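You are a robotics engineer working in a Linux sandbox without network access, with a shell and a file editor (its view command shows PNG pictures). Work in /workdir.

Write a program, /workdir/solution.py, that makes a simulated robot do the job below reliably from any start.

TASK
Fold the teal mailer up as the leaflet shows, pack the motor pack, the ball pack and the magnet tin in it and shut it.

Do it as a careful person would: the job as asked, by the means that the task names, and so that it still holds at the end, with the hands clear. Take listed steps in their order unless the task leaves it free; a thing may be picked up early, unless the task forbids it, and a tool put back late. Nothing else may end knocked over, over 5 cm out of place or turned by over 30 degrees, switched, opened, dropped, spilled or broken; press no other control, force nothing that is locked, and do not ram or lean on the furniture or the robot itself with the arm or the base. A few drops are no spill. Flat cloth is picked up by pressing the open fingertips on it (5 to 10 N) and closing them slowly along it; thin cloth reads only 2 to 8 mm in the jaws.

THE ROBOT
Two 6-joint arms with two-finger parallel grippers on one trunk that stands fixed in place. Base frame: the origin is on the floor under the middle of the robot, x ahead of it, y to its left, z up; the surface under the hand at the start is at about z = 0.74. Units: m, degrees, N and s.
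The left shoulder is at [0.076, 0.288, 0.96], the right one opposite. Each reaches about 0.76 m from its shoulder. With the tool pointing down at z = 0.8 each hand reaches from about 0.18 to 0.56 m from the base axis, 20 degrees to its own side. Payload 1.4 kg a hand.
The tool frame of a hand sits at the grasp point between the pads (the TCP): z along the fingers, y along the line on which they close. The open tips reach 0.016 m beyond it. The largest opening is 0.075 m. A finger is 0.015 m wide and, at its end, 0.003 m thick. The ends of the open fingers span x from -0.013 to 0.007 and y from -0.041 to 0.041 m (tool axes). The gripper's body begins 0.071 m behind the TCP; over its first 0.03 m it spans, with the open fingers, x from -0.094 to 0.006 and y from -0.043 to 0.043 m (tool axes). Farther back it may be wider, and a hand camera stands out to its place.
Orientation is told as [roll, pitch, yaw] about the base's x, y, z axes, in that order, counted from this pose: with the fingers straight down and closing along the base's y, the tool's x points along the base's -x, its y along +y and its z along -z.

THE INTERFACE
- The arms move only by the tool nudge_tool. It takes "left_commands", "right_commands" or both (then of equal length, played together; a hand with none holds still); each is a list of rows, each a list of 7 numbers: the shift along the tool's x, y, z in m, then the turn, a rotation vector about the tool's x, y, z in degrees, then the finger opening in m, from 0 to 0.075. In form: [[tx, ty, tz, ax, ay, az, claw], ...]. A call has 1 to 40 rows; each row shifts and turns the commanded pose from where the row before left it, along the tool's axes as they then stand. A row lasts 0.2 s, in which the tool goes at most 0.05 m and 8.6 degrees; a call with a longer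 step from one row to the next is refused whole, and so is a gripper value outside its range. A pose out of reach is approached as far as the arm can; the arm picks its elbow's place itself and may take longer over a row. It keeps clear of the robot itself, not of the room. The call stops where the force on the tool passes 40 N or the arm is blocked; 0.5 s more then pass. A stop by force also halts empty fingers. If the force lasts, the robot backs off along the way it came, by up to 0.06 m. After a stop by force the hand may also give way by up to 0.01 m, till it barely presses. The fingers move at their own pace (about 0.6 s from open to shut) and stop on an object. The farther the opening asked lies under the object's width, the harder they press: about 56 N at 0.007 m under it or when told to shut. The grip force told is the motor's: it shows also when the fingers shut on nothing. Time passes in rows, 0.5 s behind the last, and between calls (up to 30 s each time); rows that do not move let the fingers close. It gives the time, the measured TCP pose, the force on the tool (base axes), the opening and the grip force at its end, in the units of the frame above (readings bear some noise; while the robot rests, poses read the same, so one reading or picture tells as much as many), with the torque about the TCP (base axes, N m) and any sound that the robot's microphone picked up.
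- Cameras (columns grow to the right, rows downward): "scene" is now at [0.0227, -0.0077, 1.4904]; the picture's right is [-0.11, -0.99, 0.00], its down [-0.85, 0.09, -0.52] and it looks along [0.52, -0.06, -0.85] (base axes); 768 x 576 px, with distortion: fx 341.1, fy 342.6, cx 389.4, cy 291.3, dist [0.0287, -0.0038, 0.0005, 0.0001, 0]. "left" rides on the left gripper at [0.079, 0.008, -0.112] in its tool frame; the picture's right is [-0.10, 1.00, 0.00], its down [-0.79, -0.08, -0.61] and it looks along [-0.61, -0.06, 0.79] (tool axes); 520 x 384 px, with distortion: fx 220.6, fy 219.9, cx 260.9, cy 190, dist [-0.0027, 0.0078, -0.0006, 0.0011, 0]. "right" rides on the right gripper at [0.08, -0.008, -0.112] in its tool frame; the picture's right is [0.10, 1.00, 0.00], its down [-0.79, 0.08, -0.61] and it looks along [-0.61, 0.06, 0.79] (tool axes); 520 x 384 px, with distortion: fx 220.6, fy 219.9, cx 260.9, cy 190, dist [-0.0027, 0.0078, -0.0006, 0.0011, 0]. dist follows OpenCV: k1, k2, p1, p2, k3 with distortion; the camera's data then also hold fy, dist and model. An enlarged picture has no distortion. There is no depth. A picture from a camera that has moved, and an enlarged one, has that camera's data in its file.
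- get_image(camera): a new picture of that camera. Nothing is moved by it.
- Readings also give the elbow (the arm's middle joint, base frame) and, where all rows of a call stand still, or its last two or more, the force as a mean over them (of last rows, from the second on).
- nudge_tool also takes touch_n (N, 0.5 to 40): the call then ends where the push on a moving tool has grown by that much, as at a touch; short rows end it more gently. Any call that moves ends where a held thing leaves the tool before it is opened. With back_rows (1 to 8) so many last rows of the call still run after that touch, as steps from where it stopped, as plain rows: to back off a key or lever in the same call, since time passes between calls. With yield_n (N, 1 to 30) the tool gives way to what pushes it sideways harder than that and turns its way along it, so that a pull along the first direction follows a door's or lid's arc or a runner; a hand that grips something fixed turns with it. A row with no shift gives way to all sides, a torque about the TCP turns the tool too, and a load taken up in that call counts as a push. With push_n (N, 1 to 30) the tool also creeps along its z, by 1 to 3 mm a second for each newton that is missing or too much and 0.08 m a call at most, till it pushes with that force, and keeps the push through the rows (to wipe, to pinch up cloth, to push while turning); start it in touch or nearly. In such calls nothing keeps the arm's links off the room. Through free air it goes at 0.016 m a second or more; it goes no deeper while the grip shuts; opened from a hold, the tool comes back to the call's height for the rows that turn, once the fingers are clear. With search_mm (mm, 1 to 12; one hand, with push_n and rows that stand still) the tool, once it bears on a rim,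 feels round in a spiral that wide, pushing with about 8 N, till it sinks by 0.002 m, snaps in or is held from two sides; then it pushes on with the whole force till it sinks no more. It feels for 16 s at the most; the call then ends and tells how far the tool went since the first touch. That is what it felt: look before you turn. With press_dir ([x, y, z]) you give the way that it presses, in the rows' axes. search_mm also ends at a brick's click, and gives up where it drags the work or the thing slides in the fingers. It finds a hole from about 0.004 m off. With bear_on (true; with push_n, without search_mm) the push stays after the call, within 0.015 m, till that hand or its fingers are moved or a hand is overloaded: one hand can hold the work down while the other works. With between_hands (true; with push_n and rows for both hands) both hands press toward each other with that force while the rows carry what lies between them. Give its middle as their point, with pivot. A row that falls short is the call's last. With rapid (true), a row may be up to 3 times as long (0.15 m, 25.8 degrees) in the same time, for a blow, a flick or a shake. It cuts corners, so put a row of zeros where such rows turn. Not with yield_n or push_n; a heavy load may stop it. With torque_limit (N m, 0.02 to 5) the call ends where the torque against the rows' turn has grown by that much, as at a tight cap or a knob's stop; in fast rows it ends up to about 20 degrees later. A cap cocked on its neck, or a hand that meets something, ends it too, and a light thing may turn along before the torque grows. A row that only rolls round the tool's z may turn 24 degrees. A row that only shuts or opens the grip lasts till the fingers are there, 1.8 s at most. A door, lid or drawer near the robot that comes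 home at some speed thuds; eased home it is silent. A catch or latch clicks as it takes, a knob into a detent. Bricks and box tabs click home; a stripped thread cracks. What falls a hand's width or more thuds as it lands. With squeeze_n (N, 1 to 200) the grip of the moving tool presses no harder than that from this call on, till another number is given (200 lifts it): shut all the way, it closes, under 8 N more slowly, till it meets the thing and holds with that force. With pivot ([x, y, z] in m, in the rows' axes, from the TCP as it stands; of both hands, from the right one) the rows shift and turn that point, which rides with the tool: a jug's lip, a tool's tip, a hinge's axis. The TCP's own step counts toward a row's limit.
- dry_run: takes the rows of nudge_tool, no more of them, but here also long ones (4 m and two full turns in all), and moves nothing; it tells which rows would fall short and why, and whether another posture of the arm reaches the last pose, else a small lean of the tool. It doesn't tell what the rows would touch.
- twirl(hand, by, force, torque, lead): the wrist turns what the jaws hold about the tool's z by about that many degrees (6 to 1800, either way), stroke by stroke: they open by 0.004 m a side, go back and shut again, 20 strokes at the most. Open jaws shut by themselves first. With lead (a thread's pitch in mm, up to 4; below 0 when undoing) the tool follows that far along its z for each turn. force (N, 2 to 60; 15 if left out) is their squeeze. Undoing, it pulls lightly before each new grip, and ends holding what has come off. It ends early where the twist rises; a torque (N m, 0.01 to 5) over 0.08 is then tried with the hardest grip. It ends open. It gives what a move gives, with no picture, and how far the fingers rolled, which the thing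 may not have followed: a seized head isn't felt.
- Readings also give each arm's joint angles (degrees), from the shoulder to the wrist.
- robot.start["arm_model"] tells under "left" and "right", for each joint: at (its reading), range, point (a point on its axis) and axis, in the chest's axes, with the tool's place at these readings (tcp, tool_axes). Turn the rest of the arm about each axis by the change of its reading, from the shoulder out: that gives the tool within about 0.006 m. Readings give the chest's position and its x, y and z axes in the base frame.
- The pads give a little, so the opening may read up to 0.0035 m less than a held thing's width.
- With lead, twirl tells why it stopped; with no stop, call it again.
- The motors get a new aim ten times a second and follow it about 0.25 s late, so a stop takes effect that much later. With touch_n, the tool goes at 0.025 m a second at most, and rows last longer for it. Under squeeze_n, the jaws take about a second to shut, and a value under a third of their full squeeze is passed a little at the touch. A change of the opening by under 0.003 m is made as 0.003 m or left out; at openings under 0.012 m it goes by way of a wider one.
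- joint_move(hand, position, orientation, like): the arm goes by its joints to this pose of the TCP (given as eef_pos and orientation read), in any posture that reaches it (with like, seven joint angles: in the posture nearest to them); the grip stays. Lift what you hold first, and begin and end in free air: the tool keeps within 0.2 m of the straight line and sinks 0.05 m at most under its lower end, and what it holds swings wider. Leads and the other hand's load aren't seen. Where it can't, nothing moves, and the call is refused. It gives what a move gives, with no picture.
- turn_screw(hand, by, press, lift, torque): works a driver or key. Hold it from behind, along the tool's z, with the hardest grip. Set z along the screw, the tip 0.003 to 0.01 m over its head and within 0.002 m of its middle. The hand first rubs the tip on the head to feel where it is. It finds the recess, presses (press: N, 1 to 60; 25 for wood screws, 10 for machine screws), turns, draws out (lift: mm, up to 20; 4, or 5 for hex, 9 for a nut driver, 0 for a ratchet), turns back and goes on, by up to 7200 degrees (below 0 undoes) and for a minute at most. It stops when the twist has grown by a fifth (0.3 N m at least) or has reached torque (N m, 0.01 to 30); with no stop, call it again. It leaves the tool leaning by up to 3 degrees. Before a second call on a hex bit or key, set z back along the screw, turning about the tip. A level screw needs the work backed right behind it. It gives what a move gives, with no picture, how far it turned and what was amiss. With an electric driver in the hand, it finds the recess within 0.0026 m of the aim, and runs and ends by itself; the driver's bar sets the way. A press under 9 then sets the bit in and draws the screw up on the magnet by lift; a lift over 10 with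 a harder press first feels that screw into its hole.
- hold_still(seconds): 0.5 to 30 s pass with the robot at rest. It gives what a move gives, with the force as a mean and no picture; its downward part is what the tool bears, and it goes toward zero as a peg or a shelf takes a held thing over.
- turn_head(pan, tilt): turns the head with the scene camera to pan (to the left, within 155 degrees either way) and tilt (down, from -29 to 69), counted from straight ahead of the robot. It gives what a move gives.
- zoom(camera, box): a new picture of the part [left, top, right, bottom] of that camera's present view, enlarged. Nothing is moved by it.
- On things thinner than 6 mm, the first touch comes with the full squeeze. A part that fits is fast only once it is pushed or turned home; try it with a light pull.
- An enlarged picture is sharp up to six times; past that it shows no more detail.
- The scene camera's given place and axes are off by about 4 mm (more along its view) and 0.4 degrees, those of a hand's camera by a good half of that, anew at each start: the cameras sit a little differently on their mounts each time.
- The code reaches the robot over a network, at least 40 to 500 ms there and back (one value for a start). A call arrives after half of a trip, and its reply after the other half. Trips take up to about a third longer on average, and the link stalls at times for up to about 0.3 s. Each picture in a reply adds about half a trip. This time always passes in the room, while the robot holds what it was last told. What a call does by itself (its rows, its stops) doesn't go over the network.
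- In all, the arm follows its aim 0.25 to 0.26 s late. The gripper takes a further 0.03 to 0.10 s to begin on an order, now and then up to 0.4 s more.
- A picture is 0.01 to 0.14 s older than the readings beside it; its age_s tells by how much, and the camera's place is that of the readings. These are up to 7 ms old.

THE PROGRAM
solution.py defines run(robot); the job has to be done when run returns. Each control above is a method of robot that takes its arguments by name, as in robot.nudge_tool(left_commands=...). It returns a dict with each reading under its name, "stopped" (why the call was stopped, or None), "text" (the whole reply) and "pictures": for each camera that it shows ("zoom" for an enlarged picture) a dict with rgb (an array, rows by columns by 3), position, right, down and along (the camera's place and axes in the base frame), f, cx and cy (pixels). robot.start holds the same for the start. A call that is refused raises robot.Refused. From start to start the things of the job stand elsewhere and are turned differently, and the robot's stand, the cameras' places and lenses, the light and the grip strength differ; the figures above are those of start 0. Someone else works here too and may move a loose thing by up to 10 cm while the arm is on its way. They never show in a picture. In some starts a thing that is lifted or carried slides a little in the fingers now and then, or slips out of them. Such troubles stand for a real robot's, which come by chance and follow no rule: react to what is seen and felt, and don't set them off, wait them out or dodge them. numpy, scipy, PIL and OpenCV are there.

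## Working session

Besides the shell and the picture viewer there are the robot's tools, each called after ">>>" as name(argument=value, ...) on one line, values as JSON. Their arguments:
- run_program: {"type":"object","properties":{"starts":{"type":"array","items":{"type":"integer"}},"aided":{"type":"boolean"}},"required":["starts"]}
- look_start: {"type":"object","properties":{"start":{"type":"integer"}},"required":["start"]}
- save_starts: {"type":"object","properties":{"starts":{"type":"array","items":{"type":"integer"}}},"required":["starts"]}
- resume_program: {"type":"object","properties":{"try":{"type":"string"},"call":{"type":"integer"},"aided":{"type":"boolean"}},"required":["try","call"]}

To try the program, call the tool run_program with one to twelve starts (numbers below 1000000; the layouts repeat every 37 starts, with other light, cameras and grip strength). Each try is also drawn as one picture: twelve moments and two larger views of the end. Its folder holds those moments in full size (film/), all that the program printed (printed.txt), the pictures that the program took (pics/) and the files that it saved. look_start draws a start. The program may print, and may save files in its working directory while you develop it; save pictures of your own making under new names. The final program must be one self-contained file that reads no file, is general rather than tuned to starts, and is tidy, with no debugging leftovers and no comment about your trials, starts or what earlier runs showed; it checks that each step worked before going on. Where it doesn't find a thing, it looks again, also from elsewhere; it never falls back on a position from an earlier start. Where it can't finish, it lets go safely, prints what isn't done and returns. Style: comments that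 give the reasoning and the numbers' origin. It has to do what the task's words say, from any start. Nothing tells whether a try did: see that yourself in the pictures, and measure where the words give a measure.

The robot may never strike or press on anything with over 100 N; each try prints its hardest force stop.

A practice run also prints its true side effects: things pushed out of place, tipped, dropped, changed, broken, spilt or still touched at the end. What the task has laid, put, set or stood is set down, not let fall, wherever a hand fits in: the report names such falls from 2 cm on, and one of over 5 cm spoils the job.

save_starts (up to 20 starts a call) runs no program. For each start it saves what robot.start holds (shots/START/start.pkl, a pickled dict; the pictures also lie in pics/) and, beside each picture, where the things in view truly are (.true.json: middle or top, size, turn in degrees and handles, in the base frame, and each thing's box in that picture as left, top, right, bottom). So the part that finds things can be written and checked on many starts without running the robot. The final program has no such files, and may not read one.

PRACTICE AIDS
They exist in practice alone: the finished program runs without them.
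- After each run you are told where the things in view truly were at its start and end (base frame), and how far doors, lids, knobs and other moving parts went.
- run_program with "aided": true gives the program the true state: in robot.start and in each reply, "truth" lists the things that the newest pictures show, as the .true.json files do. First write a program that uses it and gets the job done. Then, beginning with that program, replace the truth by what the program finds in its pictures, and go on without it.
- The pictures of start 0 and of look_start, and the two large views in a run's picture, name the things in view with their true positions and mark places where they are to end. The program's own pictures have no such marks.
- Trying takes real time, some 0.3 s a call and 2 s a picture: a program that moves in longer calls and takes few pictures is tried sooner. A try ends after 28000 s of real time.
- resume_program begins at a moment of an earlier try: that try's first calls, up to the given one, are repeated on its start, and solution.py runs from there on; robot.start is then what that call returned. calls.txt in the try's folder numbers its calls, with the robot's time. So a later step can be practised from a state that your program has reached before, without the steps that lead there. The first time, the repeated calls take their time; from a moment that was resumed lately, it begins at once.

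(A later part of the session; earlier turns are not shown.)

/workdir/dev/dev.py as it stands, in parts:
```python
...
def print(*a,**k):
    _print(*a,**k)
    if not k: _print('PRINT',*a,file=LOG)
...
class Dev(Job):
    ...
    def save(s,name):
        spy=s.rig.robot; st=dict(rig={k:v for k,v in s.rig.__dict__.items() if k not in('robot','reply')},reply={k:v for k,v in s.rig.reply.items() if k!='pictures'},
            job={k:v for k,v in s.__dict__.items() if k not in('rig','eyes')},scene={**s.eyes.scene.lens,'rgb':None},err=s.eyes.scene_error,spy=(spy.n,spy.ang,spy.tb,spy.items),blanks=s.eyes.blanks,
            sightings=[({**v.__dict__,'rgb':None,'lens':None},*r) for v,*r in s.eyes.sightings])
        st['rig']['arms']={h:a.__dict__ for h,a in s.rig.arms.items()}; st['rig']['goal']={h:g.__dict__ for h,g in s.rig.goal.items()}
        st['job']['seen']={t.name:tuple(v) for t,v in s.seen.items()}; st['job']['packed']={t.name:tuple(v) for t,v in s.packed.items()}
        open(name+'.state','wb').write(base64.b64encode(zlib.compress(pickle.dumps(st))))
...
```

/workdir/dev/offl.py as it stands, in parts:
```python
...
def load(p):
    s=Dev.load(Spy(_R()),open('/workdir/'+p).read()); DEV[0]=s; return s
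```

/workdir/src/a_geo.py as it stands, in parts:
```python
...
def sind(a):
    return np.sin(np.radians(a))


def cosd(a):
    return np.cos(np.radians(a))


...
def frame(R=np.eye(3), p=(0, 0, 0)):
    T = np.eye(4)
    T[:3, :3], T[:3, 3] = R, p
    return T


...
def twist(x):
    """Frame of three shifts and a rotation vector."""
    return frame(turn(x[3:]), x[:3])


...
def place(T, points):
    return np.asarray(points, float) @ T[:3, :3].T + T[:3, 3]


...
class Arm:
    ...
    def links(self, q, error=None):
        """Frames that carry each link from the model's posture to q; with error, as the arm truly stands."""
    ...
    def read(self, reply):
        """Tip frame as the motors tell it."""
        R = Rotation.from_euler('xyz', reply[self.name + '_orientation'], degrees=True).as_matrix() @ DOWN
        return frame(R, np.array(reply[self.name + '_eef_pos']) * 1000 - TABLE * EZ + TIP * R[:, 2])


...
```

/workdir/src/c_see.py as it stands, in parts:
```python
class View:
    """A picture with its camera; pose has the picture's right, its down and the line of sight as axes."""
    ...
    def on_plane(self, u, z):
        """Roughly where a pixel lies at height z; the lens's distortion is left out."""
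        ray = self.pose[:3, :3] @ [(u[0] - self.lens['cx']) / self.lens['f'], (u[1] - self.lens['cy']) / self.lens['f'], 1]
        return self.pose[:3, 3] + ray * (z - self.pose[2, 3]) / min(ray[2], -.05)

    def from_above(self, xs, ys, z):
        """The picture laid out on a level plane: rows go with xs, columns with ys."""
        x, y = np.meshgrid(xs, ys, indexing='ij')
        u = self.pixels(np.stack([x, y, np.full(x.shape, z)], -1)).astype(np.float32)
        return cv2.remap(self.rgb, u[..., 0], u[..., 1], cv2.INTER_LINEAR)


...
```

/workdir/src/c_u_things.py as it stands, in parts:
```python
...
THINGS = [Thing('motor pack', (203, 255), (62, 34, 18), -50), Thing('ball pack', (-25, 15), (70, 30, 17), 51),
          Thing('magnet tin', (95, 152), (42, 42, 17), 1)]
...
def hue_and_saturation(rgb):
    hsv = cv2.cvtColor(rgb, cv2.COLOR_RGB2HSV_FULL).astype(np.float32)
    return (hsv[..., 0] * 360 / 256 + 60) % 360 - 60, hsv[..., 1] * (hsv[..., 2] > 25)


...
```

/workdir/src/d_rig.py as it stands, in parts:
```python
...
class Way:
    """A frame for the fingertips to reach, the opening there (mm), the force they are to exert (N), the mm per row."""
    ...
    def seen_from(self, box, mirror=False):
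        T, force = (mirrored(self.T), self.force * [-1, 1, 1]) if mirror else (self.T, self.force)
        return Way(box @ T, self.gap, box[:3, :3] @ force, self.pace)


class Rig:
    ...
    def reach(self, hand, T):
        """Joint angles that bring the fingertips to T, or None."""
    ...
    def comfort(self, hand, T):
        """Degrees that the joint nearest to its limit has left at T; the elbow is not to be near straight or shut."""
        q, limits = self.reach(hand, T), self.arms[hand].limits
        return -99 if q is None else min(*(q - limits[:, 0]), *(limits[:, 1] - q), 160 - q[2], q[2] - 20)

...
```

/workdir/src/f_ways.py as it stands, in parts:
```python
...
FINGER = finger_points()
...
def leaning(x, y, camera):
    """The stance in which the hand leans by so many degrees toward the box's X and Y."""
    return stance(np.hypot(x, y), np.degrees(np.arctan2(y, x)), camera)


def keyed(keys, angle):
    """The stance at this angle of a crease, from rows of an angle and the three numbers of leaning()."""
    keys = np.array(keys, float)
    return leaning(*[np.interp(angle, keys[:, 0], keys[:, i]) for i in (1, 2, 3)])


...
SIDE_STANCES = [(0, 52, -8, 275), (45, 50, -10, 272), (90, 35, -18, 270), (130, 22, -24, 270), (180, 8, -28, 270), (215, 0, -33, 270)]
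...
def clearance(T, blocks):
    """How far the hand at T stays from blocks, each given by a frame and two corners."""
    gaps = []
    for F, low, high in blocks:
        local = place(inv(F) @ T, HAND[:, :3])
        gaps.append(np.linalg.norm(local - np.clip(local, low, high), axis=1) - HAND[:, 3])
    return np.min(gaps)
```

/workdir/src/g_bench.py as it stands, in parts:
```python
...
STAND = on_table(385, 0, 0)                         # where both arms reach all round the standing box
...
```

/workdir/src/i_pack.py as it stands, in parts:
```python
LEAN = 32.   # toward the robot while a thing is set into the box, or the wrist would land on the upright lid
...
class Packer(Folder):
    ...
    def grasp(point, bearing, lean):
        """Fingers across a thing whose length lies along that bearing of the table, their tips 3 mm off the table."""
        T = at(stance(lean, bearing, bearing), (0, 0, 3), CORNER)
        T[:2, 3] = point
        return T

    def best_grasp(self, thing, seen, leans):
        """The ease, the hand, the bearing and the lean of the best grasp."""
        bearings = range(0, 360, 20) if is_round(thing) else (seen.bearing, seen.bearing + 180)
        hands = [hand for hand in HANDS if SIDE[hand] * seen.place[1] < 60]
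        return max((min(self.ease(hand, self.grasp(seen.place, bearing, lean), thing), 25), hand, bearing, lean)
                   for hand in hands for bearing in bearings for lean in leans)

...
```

View /workdir/runs/076_start39/film.png

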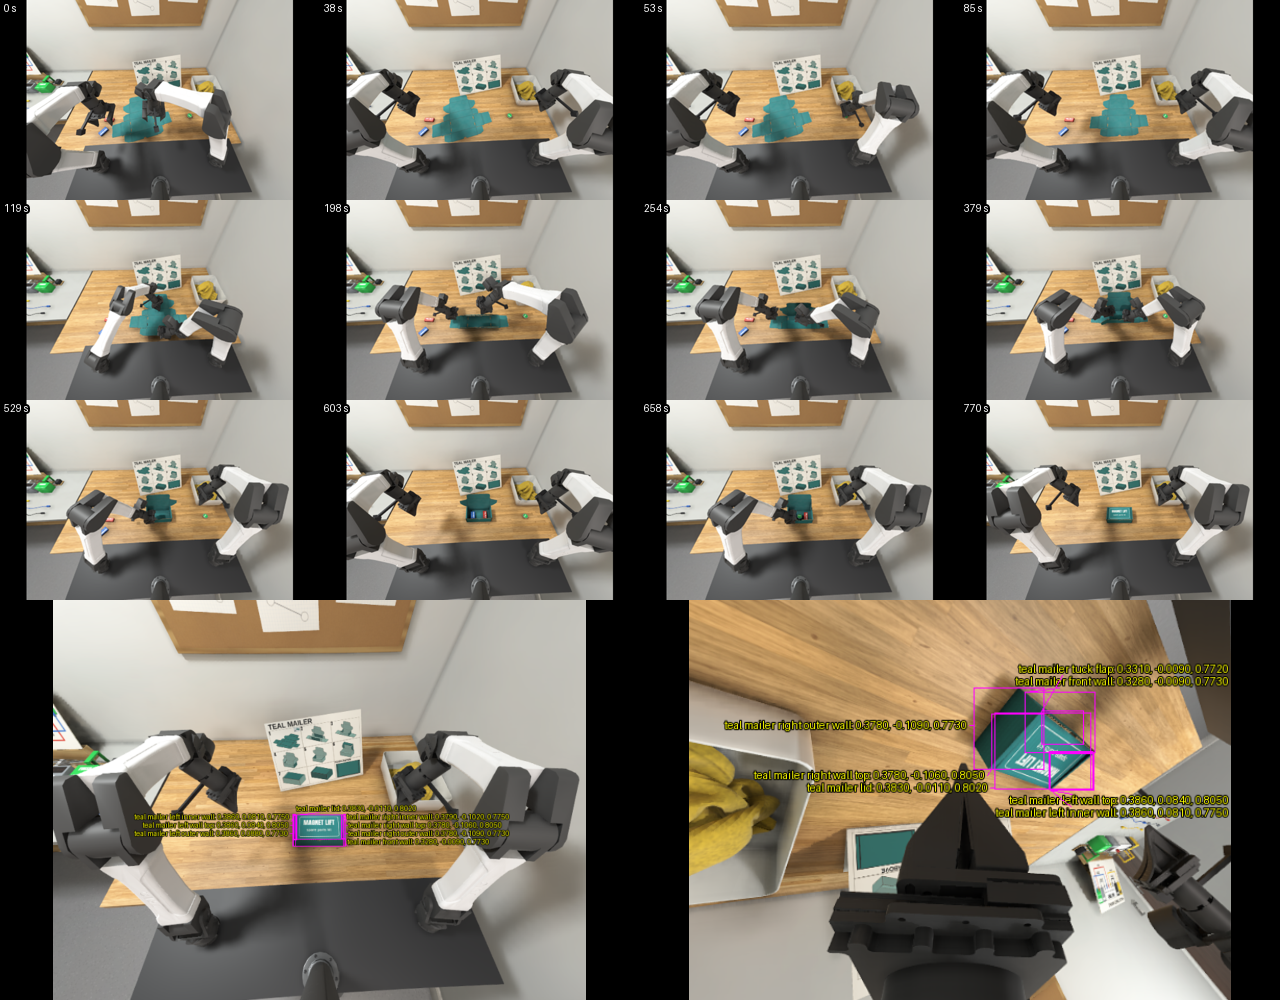

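```bash
cd /workdir; cat dev/offl.py; cat runs/014_start19/printed.txt | grep -i "lean" | cut -c1-200; grep -i -B3 -A2 "lean" runs/057_start19/printed.txt | cut -c1-220; python3 - <<'EOF'
import json,glob
for f in sorted(glob.glob('/workdir/shots/39/*'))[:20]: print(f)
print(glob.glob('/workdir/shots/*')[:50])
EOF
```

```text
# offline: load the dev build and a state
import sys,os,types,pickle
os.makedirs('/tmp/offl',exist_ok=True); src=open('/workdir/solution.py').read(); os.chdir('/tmp/offl')
exec(src)
class _R:
    start={}; Refused=Exception
def load(p):
    s=Dev.load(Spy(_R()),open('/workdir/'+p).read()); DEV[0]=s; return s
edge lean -25 dz 0.0 z0 -1.3 (1N) in: x 216.2 z 0.4 F 1 2 | up: x 212.7 F 0 -2 lift 0.0 
edge lean -25 dz 1.5 z0 0.2 (3N) in: x 213.3 z 3.0 F 2 1 | up: x 212.8 F 1 -1 lift 0.0 
edge lean -15 dz 0.0 z0 -0.3 (0N) in: x 223.0 z 1.4 F 4 0 | up: x 221.5 F 4 -2 lift 16.4 
edge lean -15 dz 1.5 z0 0.4 (2N) in: x 213.7 z 3.6 F 1 0 | up: x 212.5 F 1 -2 lift 0.4 
edge lean -6 dz 0.0 z0 1.1 (6N) in: x 224.0 z 2.0 F 6 -0 | up: x 222.8 F 4 -2 lift 14.7 
edge lean -6 dz 1.5 z0 1.0 (7N) in: x 224.3 z 1.9 F 6 0 | up: x 222.8 F 4 -0 lift 15.2 
edge lean 5 dz 0.0 z0 2.8 (10N) in: x 235.7 z 2.6 F 11 11 | up: x 213.8 F -0 -1 lift 3.6 
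edge lean 5 dz 1.5 z0 2.2 (15N) in: x 225.3 z 3.1 F 8 5 | up: x 224.7 F 5 -2 lift 12.1 
out lean -12 dz 0.0 z0 -1.7 (1N) in: x 225.4 z 0.7 F 5 1 | up: x 223.5 F 3 -1 lift 20.8 
out lean -12 dz 1.5 z0 -0.5 (1N) in: x 212.6 z 1.8 F 1 0 | up: x 212.5 F 0 -1 lift 0.9 
out lean 0 dz 0.0 z0 -1.6 (3N) in: x 225.1 z -0.5 F 5 2 | up: x 223.7 F 5 -2 lift 16.5 
out lean 0 dz 1.5 z0 -1.8 (2N) in: x 225.3 z -0.3 F 5 -1 | up: x 223.8 F 5 -4 lift 16.2 
out lean 12 dz 0.0 z0 0.2 (4N) in: x 225.6 z 0.1 F 5 3 | up: x 224.6 F 6 -2 lift 14.1 
out lean 12 dz 1.5 z0 0.2 (5N) in: x 224.8 z 0.7 F 6 1 | up: x 223.9 F 5 -0 lift 15.5 
pad lean 8 dz 0.0 z0 -1.0 (3N) in: x 221.4 z -1.5 F 3 1 | up: x 220.4 F 4 -1 lift 17.8 
pad lean 8 dz 1.5 z0 -0.9 (1N) in: x 221.6 z 1.2 F 4 -0 | up: x 213.2 F 2 1 lift 3.4 
pad lean 16 dz 0.0 z0 -0.3 (2N) in: x 222.0 z -1.1 F 4 -0 | up: x 221.0 F 2 -1 lift 17.6 
pad lean 16 dz 1.5 z0 -0.2 (-0N) in: x 222.2 z 1.3 F 3 -2 | up: x 221.4 F 3 -2 lift 15.7 
[1. 0. 0.] 179.19061901708332 [0.384, 0.003, 0.752]
magnet tin margin 38.87724103805988
lifted    #221 | r [451.  -29.9 156.8] e[-3.   1.1  2.5] F[0 1 3] f[ 0.   1.  -4.2] g40.5
   !! 223 the right forearm leant on something, up to 19 N
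down      #223 | r [40.3  7.7 12.8] e[-8.7  9.7  6.5] F[ 0  0 -5] f[-0.2 -0.1 -8.3] g40.5
  ~ box d=[-2.  0. -0.] tilt 0 LFE 90 LBE 90 LO 90 LT 81 LI 98 RBE 90 RW 1 RO 90 RT 79 RI 100
['/workdir/shots/3', '/workdir/shots/8', '/workdir/shots/5', '/workdir/shots/17', '/workdir/shots/9', '/workdir/shots/2', '/workdir/shots/11', '/workdir/shots/13', '/workdir/shots/6', '/workdir/shots/14', '/workdir/shots/19', '/workdir/shots/7', '/workdir/shots/0', '/workdir/shots/10', '/workdir/shots/18', '/workdir/shots/15', '/workdir/shots/12', '/workdir/shots/16', '/workdir/shots/4', '/workdir/shots/1']
```

```bash
cd /workdir; ./mk; cat > /tmp/a.py <<'EOF'
exec(open('/workdir/dev/offl.py').read())
s=load('runs/076_start39/s187.state')
R=keyed(SIDE_STANCES,0)
arm=s.rig.arms['right']
for p in ((250,-6,90),(245,-6,8),(213,-6,4)):
    T=Way(frame(R,p)).seen_from(s.box).T
    q=s.rig.reach('right',T); L=arm.links(q,arm.error)
    print(q, [place(l,pt).round() for l,pt in zip(L,arm.points)])
import json
from PIL import Image
d=json.load(open('/workdir/runs/076_start39/pics/076_scene.json')); print(d)
im=Image.open('/workdir/runs/076_start39/pics/076_scene.png').crop((420,160,680,400)).resize((1040,960),Image.LANCZOS); im.save('/tmp/c.png')
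v=View({**d,'rgb':np.zeros((576,768,3))}) if 'right' in d else None
EOF
python3 /tmp/a.py
```

```text
[-16.6  36.3 105.2  51.3  37.3 -21.3] [array([  49., -303.,  182.]), array([  68., -308.,  223.]), array([ 219., -346.,  436.]), array([ 413., -397.,  282.]), array([ 442., -405.,  204.]), array([ 408., -368.,  188.])]
[-15.8  48.4 107.3  36.1  37.2 -20. ] [array([  49., -303.,  182.]), array([  68., -307.,  223.]), array([ 260., -354.,  399.]), array([ 411., -392.,  201.]), array([ 442., -400.,  123.]), array([ 408., -363.,  106.])]
[-10.8  47.2 111.5  26.6  37.  -11.8] [array([  49., -303.,  182.]), array([  68., -306.,  223.]), array([ 260., -335.,  403.]), array([ 404., -358.,  197.]), array([ 443., -364.,  123.]), array([ 409., -331.,  102.])]
{'position': [0.026, -0.0035, 1.4938], 'right': [-0.0477, -0.9989, 0.0], 'down': [-0.8249, 0.0394, -0.564], 'along': [0.5633, -0.0269, -0.8258], 'f': 286.2, 'cx': 389.4, 'cy': 291.3, 'fy': 287.4, 'dist': [0.0287, -0.0038, 0.0005, 0.0001, 0], 'model': 'radial', 'age_s': 0.021}
```

View /tmp/c.png

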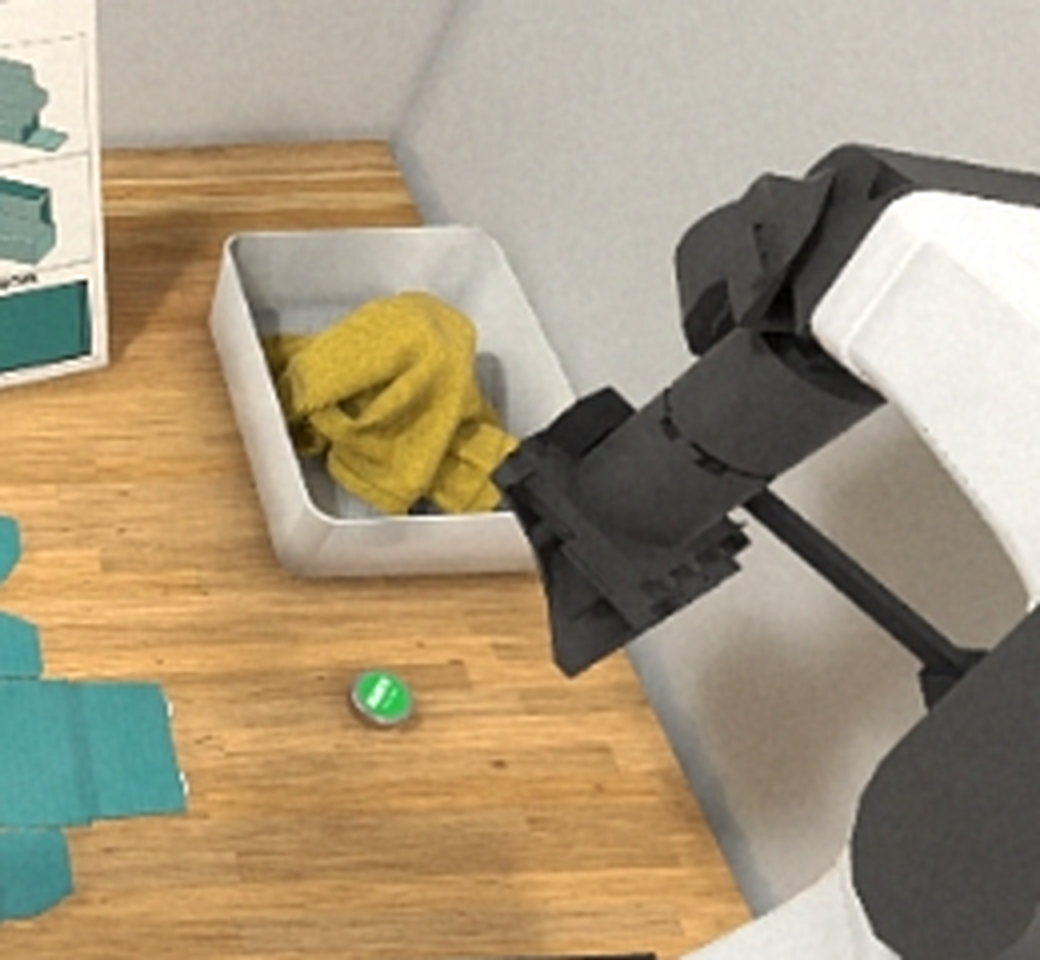

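```bash
cd /workdir; cat > /tmp/a.py <<'EOF'
exec(open('/workdir/dev/offl.py').read())
s=load('runs/076_start39/s187.state')
import json
d=json.load(open('/workdir/runs/076_start39/pics/076_scene.json'))
v=View({**d,'rgb':np.zeros((576,768,3))}); v.pose=v.told@twist(s.eyes.scene_error)
print('foot',v.on_plane((492.5,303.75),0), v.on_plane((553,302.5),0))
for z in (60,80,100,120): print(z,v.on_plane((501,290),z),v.on_plane((547,288),z))
print('table right edge',v.on_plane((577,320),0),v.on_plane((607,385),0))
EOF
python3 /tmp/a.py; python3 - <<'EOF'
import json,glob
for k in range(20):
    f=glob.glob('/workdir/shots/%d/**/*scene*.true.json'%k,recursive=True)
    if not f: print(k,'none'); continue
    t=json.load(open(f[0])); t=t if isinstance(t,list) else t.get('things',t)
    print(k,[ (x['name'],x.get('centre'),x.get('size')) for x in t if 'mailer' not in x['name'] and 'pack' not in x['name'] and 'tin' not in x['name']])
EOF
```

```text
foot [ 489.4 -341.5    0. ] [ 491.1 -533.1    0. ]
60 [ 500.1 -351.    60. ] [ 505.3 -490.9   60. ]
80 [ 486.5 -341.1   80. ] [ 491.5 -477.    80. ]
100 [ 472.8 -331.1  100. ] [ 477.7 -463.1  100. ]
120 [ 459.2 -321.2  120. ] [ 463.9 -449.1  120. ]
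table right edge [ 427.9 -584.5    0. ] [ 233.5 -588.     0. ]
0 []
1 []
2 []
3 []
4 []
5 []
6 []
7 []
8 []
9 []
10 []
11 []
12 []
13 []
14 []
15 []
16 []
17 []
18 []
19 []
```

```bash
cd /workdir; cat > /tmp/a.py <<'EOF'
exec(open('/workdir/dev/offl.py').read())
import json,glob
from PIL import Image
ims=[]
for k in range(24):
    c=[d for n in (k,k+37) for d in sorted(glob.glob('/workdir/runs/0[6-9]*_start%d'%n)) if glob.glob(d+'/pics/003_scene.png')]
    if not c: ims.append(np.zeros((200,350,3),np.uint8)); continue
    d=json.load(open(c[-1]+'/pics/003_scene.json')); v=View({**d,'rgb':np.array(Image.open(c[-1]+'/pics/003_scene.png').convert('RGB'))})
    xs,ys=np.arange(950,150,-4.),np.arange(700,-700,-4.)
    im=v.from_above(xs,ys,0).copy()
    for sy in (-1,1): cv2.circle(im,(int((700-sy*400)/4),int((950-442)/4)),11,(255,0,0),1)
    cv2.putText(im,str(k),(5,15),0,.5,(255,0,255),2); ims.append(im)
Image.fromarray(np.vstack([np.hstack(ims[i:i+4]) for i in range(0,24,4)])).save('/tmp/c.png')
EOF
python3 /tmp/a.py
```

```text
(no output)
```

View /tmp/c.png

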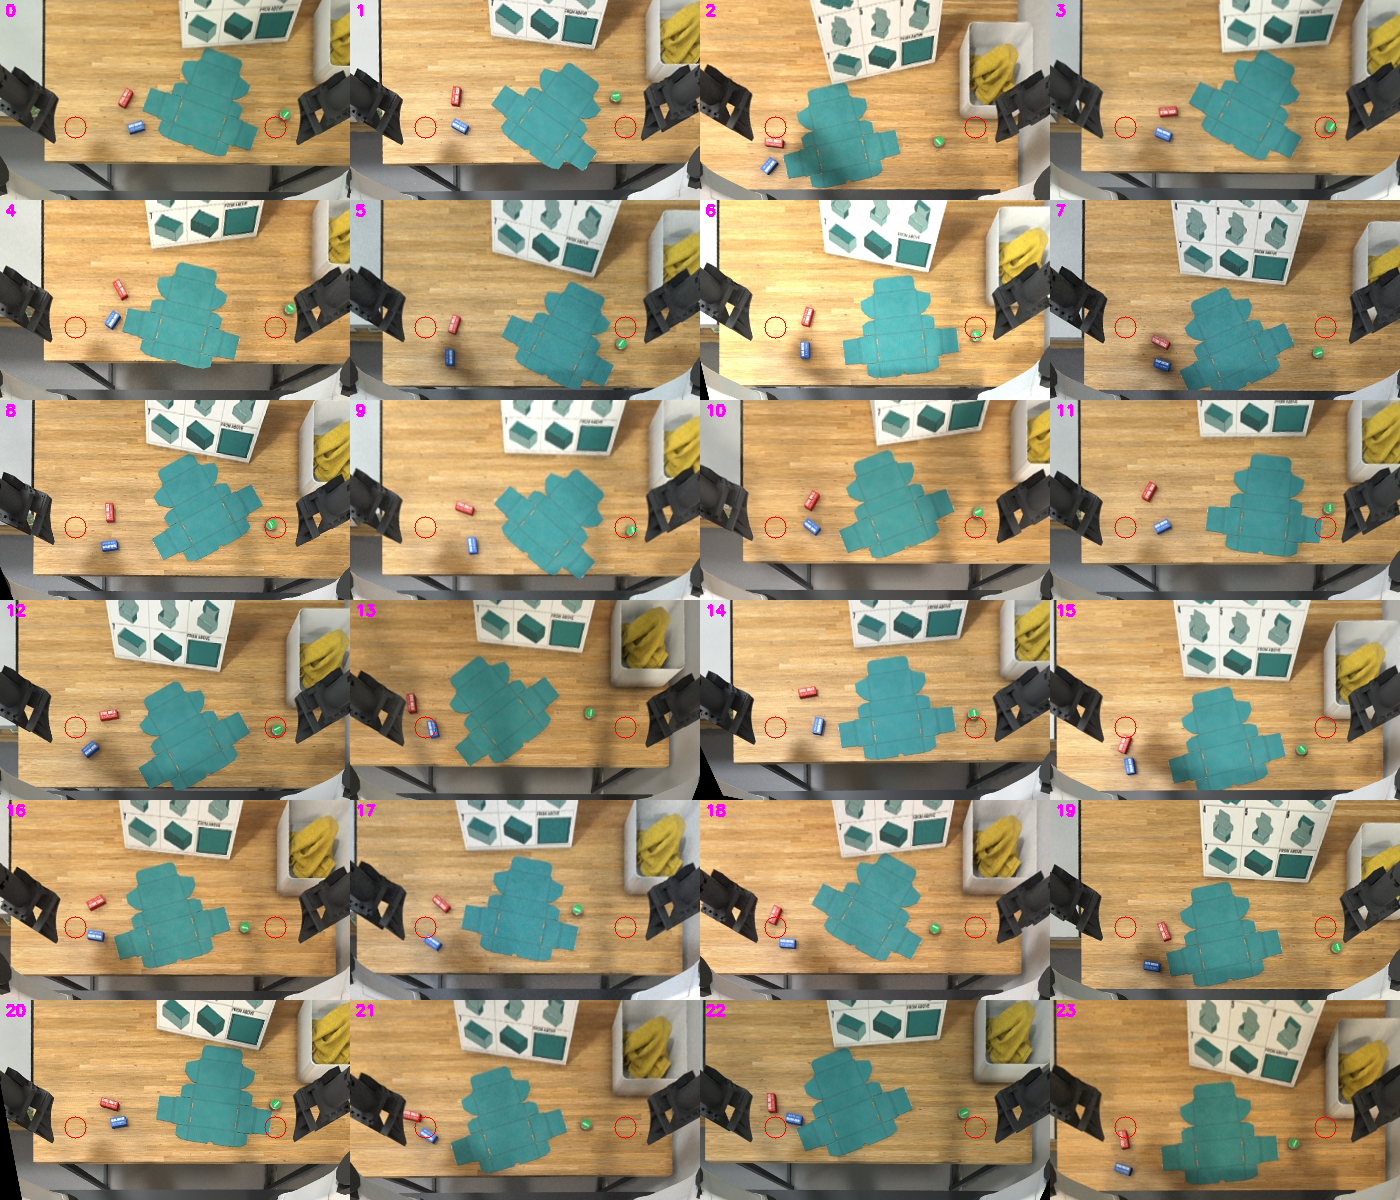

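```bash
cd /workdir; cat > /tmp/clut.py <<'EOF'
def clutter(view, edge):
    xs, ys = np.arange(edge + 120, 800, 4.), np.arange(-560, 500, 4.)
    rgb = view.from_above(xs, ys, 0)
    _, saturation = hue_and_saturation(rgb)
    pale = (saturation < .4 * np.median(saturation)) & (rgb.max(-1) > .6 * np.median(rgb.max(-1)))
    pale = cv2.morphologyEx(pale.astype(np.uint8), cv2.MORPH_OPEN, np.ones((4, 4), np.uint8))
    stats = cv2.connectedComponentsWithStats(pale)[2][1:]
    return [(np.eye(4), (xs[i], ys[j], 0), (xs[i + h - 1], ys[j + w - 1], 90)) for j, i, w, h, area in stats if area > 150], pale
EOF
cat > /tmp/a.py <<'EOF'
exec(open('/workdir/dev/offl.py').read()); exec(open('/tmp/clut.py').read())
import json,glob
from PIL import Image
ims=[]
for k in range(24):
    c=[d for n in (k,k+37) for d in sorted(glob.glob('/workdir/runs/0[6-9]*_start%d'%n)) if glob.glob(d+'/pics/040_scene.png') and glob.glob(d+'/s040.state')]
    if not c: ims.append(np.zeros((200,350,3),np.uint8)); continue
    s=load(c[-1][9:]+'/s040.state')
    d=json.load(open(c[-1]+'/pics/040_scene.json')); v=View({**d,'rgb':np.array(Image.open(c[-1]+'/pics/040_scene.png').convert('RGB'))})
    v.pose=v.told@twist(s.eyes.scene_error)
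    xs,ys=np.arange(950,150,-4.),np.arange(700,-700,-4.)
    im=v.from_above(xs,ys,0).copy()
    B,pale=clutter(v,s.table_edge)
    for _,lo,hi in B: cv2.rectangle(im,(int((700-lo[1])/4),int((950-lo[0])/4)),(int((700-hi[1])/4),int((950-hi[0])/4)),(255,0,0),1)
    print(k,c[-1][14:],s.table_edge,s.far_limit,[(int(lo[0]),int(lo[1]),int(hi[1])) for _,lo,hi in B])
    cv2.putText(im,str(k),(5,15),0,.5,(255,0,255),2); ims.append(im)
Image.fromarray(np.vstack([np.hstack(ims[i:i+4]) for i in range(0,24,4)])).save('/tmp/c.png')
EOF
python3 /tmp/a.py
```

```text
0 082_start37 288.0 760.0 [(764, -308, -20)]
1 070_start1 290.0 786.0 [(654, -560, -512)]
2 076_start39 192.0 630.0 [(516, -528, -332), (616, -96, 236), (756, -464, -384)]
3 082_start40 244.0 730.0 [(600, -560, -512), (732, -392, 16)]
4 082_start41 294.0 758.0 [(766, -176, 96)]
5 076_start42 202.0 690.0 [(590, -560, -504), (654, -328, 136)]
6 076_start43 198.0 680.0 [(546, -552, -452), (666, -244, 208)]
7 076_start44 192.0 630.0 [(496, -560, -504), (620, -276, 204)]
9 082_start46 254.0 746.0 [(610, -560, -504), (746, -352, 84)]
10 073_start10 302.0 782.0 []
11 082_start48 290.0 806.0 [(638, -560, -504)]
12 073_start12 200.0 682.0 [(556, -536, -460), (676, -200, -112), (692, -64, 248)]
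16 070_start16 244.0 724.0 [(580, -560, -400), (720, -220, 220)]
17 082_start54 244.0 746.0 [(592, -560, -396), (748, -180, 256)]
18 082_start55 252.0 734.0 [(620, -560, -344), (736, -188, 164)]
19 076_start19 195.0 640.0 [(495, -560, -512), (635, -404, 80)]
20 079_start20 296.0 812.0 [(648, -560, -496), (768, -340, -204)]
22 079_start22 292.0 756.0 [(628, -560, -404), (760, -232, 164)]
```

View /tmp/c.png

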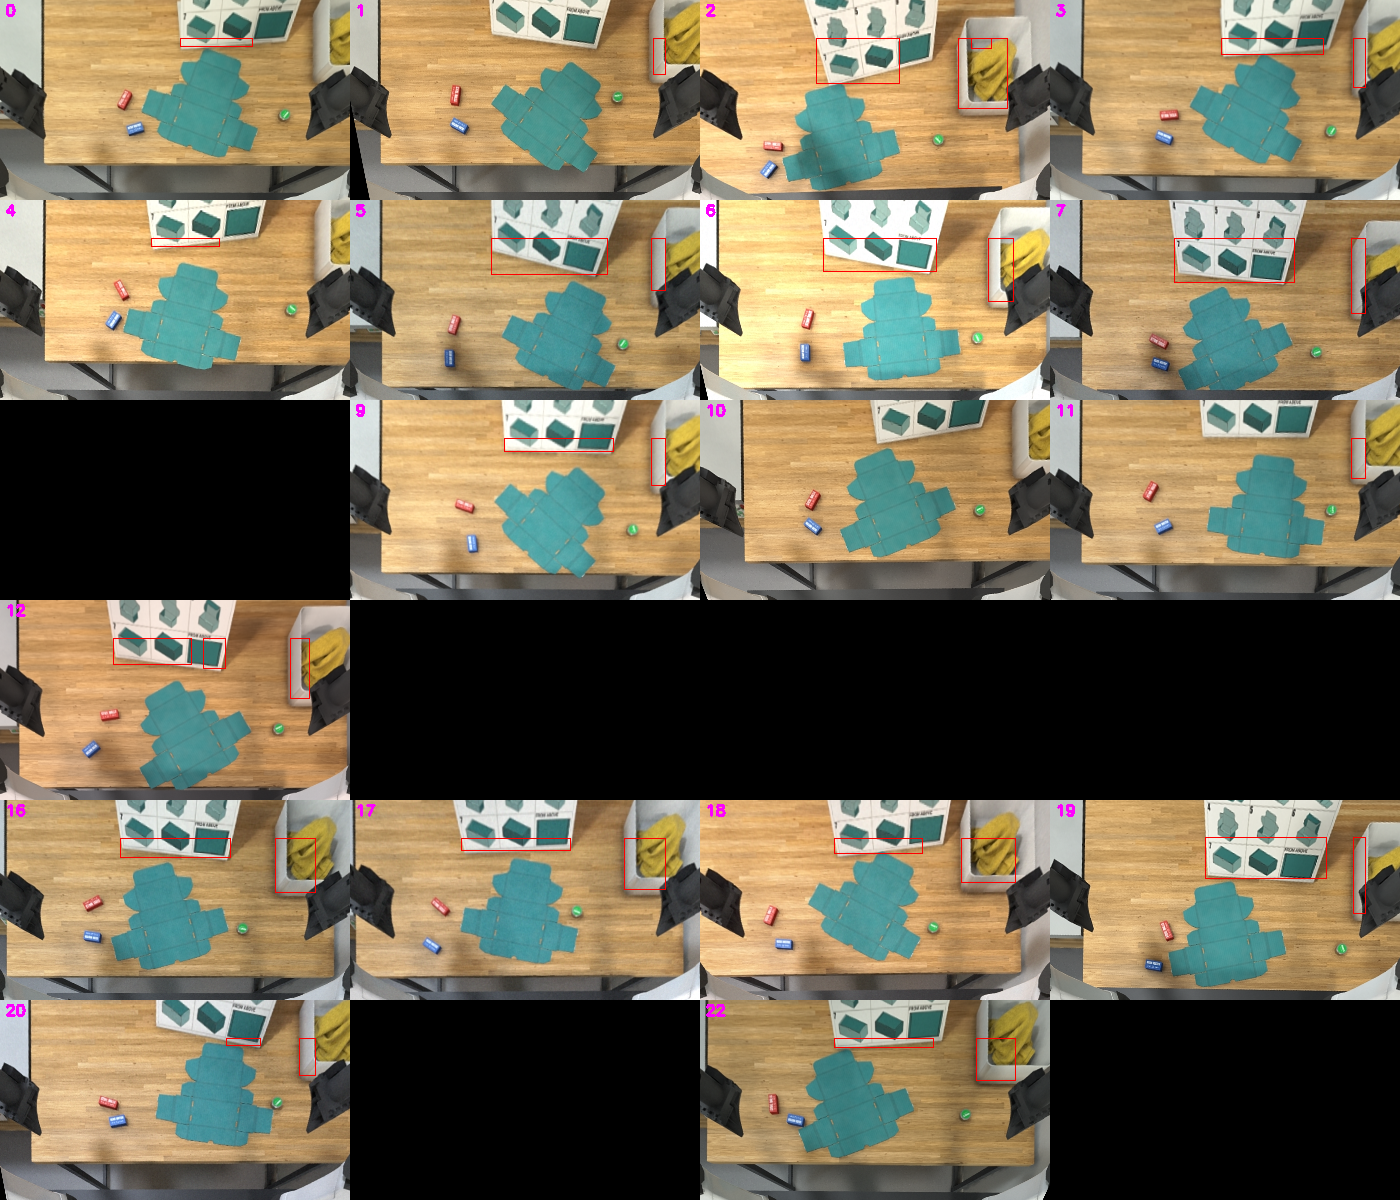

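```bash
cd /workdir; cat > /tmp/a.py <<'EOF'
exec(open('/workdir/dev/offl.py').read()); exec(open('/tmp/clut.py').read())
import json,glob
from PIL import Image
rng=np.random.default_rng(0)
for r in ['076_start39','076_start43','070_start16','082_start54','082_start55','076_start19','079_start22','079_start20','070_start1','076_start44']:
    s=load('runs/%s/s040.state'%r); c='/workdir/runs/'+r
    d=json.load(open(c+'/pics/040_scene.json')); v=View({**d,'rgb':np.array(Image.open(c+'/pics/040_scene.png').convert('RGB'))})
    v.pose=v.told@twist(s.eyes.scene_error)
    B,_=clutter(v,s.table_edge)
    B=[(F,(lo[0]-20,lo[1]-100,0),(hi[0],hi[1],85)) for F,lo,hi in B if lo[1]<-450]
    s.box=STAND; s.latched={'left','right'}; tin=THINGS[2]; p0=s.seen[tin].place; out=[]
    for k in range(9):
        a=45*k; p=p0+(100*np.array([cosd(a),sind(a)]) if k else 0)
        seen=s.seen[tin]._replace(place=p)
        e,h,b,l=s.best_grasp(tin,seen,[LEAN])
        out.append('%d/%d/%d'%(e,b,clearance(s.grasp(p,b,l),B)))
    print(r,p0.round(),B[0][1][0],B[0][2][1],' '.join(out),flush=True)
EOF
time python3 /tmp/a.py
```

```text
076_start39 [ 386. -248.] 496.0 -332.0 25/260/75 5/300/3 7/200/167 25/280/130 16/280/159 22/260/135 25/240/66 25/260/-3 25/260/9
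076_start43 [ 392. -402.] 526.0 -452.0 25/240/98 25/260/62 25/260/132 19/100/187 21/240/189 25/220/156 25/220/89 25/240/27 25/240/9
070_start16 [ 430. -264.] 560.0 -400.0 25/260/120 23/280/46 0/240/202 25/280/160 21/260/206 25/240/162 25/240/89 25/260/21 25/260/28
082_start54 [ 497. -203.] 572.0 -396.0 25/220/148 25/260/99 0/340/217 -4/240/232 25/260/180 25/260/125 25/260/51 25/260/3 25/240/56
082_start55 [ 434. -228.] 600.0 -344.0 25/260/139 8/260/102 -11/240/210 20/280/190 25/120/241 25/260/192 25/260/120 25/260/52 25/260/63
076_start19 [ 348. -457.] 475.0 -512.0 25/220/91 25/240/70 25/240/140 16/240/185 18/220/182 25/200/155 25/220/82 25/220/28 25/240/2
079_start22 [ 484. -354.] 608.0 -404.0 25/240/89 25/260/52 25/260/123 25/260/167 25/240/179 25/240/144 25/240/78 25/240/17 25/240/0
079_start20 [ 531. -399.] 628.0 -496.0 25/240/82 25/240/81 25/260/107 25/240/180 25/240/172 25/240/121 25/220/56 25/200/11 25/200/40
070_start1 [ 552. -363.] 634.0 -512.0 25/240/104 25/220/150 25/260/125 25/260/167 25/240/182 25/240/124 25/220/54 25/200/31 25/200/87
076_start44 [ 337. -357.] 476.0 -504.0 24/240/144 25/260/93 23/260/168 12/100/253 7/80/229 16/60/169 25/220/99 25/240/48 25/240/81
real	0m46.182s
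user	0m46.344s
sys	0m0.032s
```

```bash
cd /workdir; cat > /tmp/a.py <<'EOF'
exec(open('/workdir/dev/offl.py').read())
s=load('runs/076_start39/s187.state')
arm=s.rig.arms['right']; print(arm.limits)
B=[(np.eye(4),(487,-540,0),(750,-335,80))]
for st in [(52,-8,275),(52,-14,275),(50,-14,272),(48,-12,272),(48,-16,272),(46,-10,272),(50,-18,270)]:
    R=leaning(*st); o=[]
    for p in ((250,-6,90),(245,-6,8),(235,-6,8),(213,-6,4)):
        T=Way(frame(R,p)).seen_from(s.box).T
        q=s.rig.reach('right',T); L=arm.links(q,arm.error); w=place(L[4],arm.points[4])
        o.append('c%d w%d h%d t%d'%(s.rig.comfort('right',T),np.linalg.norm(w-np.clip(w,B[0][1],B[0][2])),clearance(T,B),clearance(T,[(np.eye(4),(0,-900,-100),(900,900,0))])))
    print(st,o, 'tip low',place(frame(R,(0,0,4)),np.r_[FINGER,FINGER*[1,-1,1]])[:,2].min().round(1))
EOF
python3 /tmp/a.py; grep -h -A0 "get_under" runs/082_start*/log.txt | grep -v "| l.*| r\|| r.*| l" | grep "\[21" | cut -c1-100 | head -24
```

```text
[[-148.  173.]
 [ -88.  118.]
 [   2.  175.]
 [ -88.   88.]
 [   2.  178.]
 [-118.  118.]]
(52, -8, 275) ['c35 w132 h46 t78', 'c35 w62 h13 t-3', 'c35 w62 h14 t-3', 'c34 w61 h23 t-7'] tip low 1.4
(52, -14, 275) ['c33 w143 h56 t79', 'c33 w78 h22 t-2', 'c33 w79 h22 t-2', 'c34 w78 h28 t-6'] tip low 0.9
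(50, -14, 272) ['c35 w147 h56 t80', 'c35 w81 h23 t-1', 'c35 w82 h23 t-1', 'c36 w81 h29 t-5'] tip low 1.1
(48, -12, 272) ['c38 w149 h56 t81', 'c38 w79 h20 t0', 'c38 w80 h21 t0', 'c38 w79 h28 t-4'] tip low 1.4
(48, -16, 272) ['c37 w156 h62 t82', 'c37 w90 h26 t0', 'c37 w91 h26 t0', 'c37 w90 h32 t-3'] tip low 1.0
(46, -10, 272) ['c40 w150 h55 t83', 'c40 w78 h18 t1', 'c40 w79 h18 t1', 'c40 w78 h27 t-2'] tip low 1.6
(50, -18, 270) ['c34 w154 h61 t79', 'c34 w91 h30 t-2', 'c35 w92 h30 t-2', 'c35 w91 h34 t-6'] tip low 0.9
     get_under:1411 #168 | l [215 -6 3] e[1.8 -0. -0.9] f[-1 1 -1]
     get_under:1411 #189 | r [214 -7 6] e[0.7 -0.6 1.7] f[-4 0 -3]
     get_under:1411 #186 | l [215 -7 4] e[1.9 -1.1 -0.1] f[-3 1 -2]
     get_under:1411 #207 | r [213 -8 3] e[-0.1 -1.6 -1.1] f[1 -1 1]
     get_under:1411 #168 | l [213 -8 4] e[0.1 -2.3 -0.2] f[0 -1 0]
     get_under:1411 #189 | r [215 -5 3] e[1.5 1.2 -1.4] f[0 0 0]
     get_under:1411 #175 | l [214 -6 3] e[0.8 -0.5 -1.4] f[1 -1 1]
     get_under:1411 #196 | r [214 -5 2] e[0.6 0.6 -1.7] f[2 -1 2]
     get_under:1411 #175 | l [213 -8 3] e[0.4 -2.2 -1.4] f[1 -1 1]
     get_under:1411 #196 | r [214 -6 5] e[0.9 -0.4 1. ] f[-3 0 -3]
     get_under:1411 #180 | l [214 -6 2] e[0.5 0.2 -2.3] f[3 0 2]
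     get_under:1411 #201 | r [212 -8 3] e[-1.2 -1.7 -0.6] f[2 -2 2]
     get_under:1411 #163 | l [214 -6 4] e[1.2 -0.2 -0.1] f[-2 1 -1]
     get_under:1411 #184 | r [214 -8 3] e[1. -1.6 -0.9] f[-1 1 0]
     get_under:1411 #167 | l [215 -7 2] e[1.7 -1.4 -2.2] f[1 0 1]
     get_under:1411 #188 | r [216 -5 3] e[3.2 1.1 -1.4] f[-2 1 -1]
     get_under:1411 #181 | l [213 -5 4] e[0.1 0.9 -0.4] f[0 0 0]
     get_under:1411 #202 | r [213 -6 3] e[-0.1 0.2 -1.1] f[2 0 2]
     get_under:1411 #155 | l [214 -6 4] e[1. -0.2 -0.1] f[-2 1 -1]
     get_under:1411 #176 | r [213 -6 3] e[-0.4 0.1 -1. ] f[1 1 2]
     get_under:1411 #198 | l [215 -5 3] e[1.8 1. -1.5] f[-1 0 0]
     get_under:1411 #223 | r [219 -5 2] e[6.3 0.8 -1.7] f[-6 1 -4]
     get_under:1411 #189 | l [213 -8 4] e[0.4 -2.3 -0.3] f[0 0 0]
     get_under:1411 #210 | r [214 -6 3] e[0.8 -0.3 -1.2] f[0 1 1]
```

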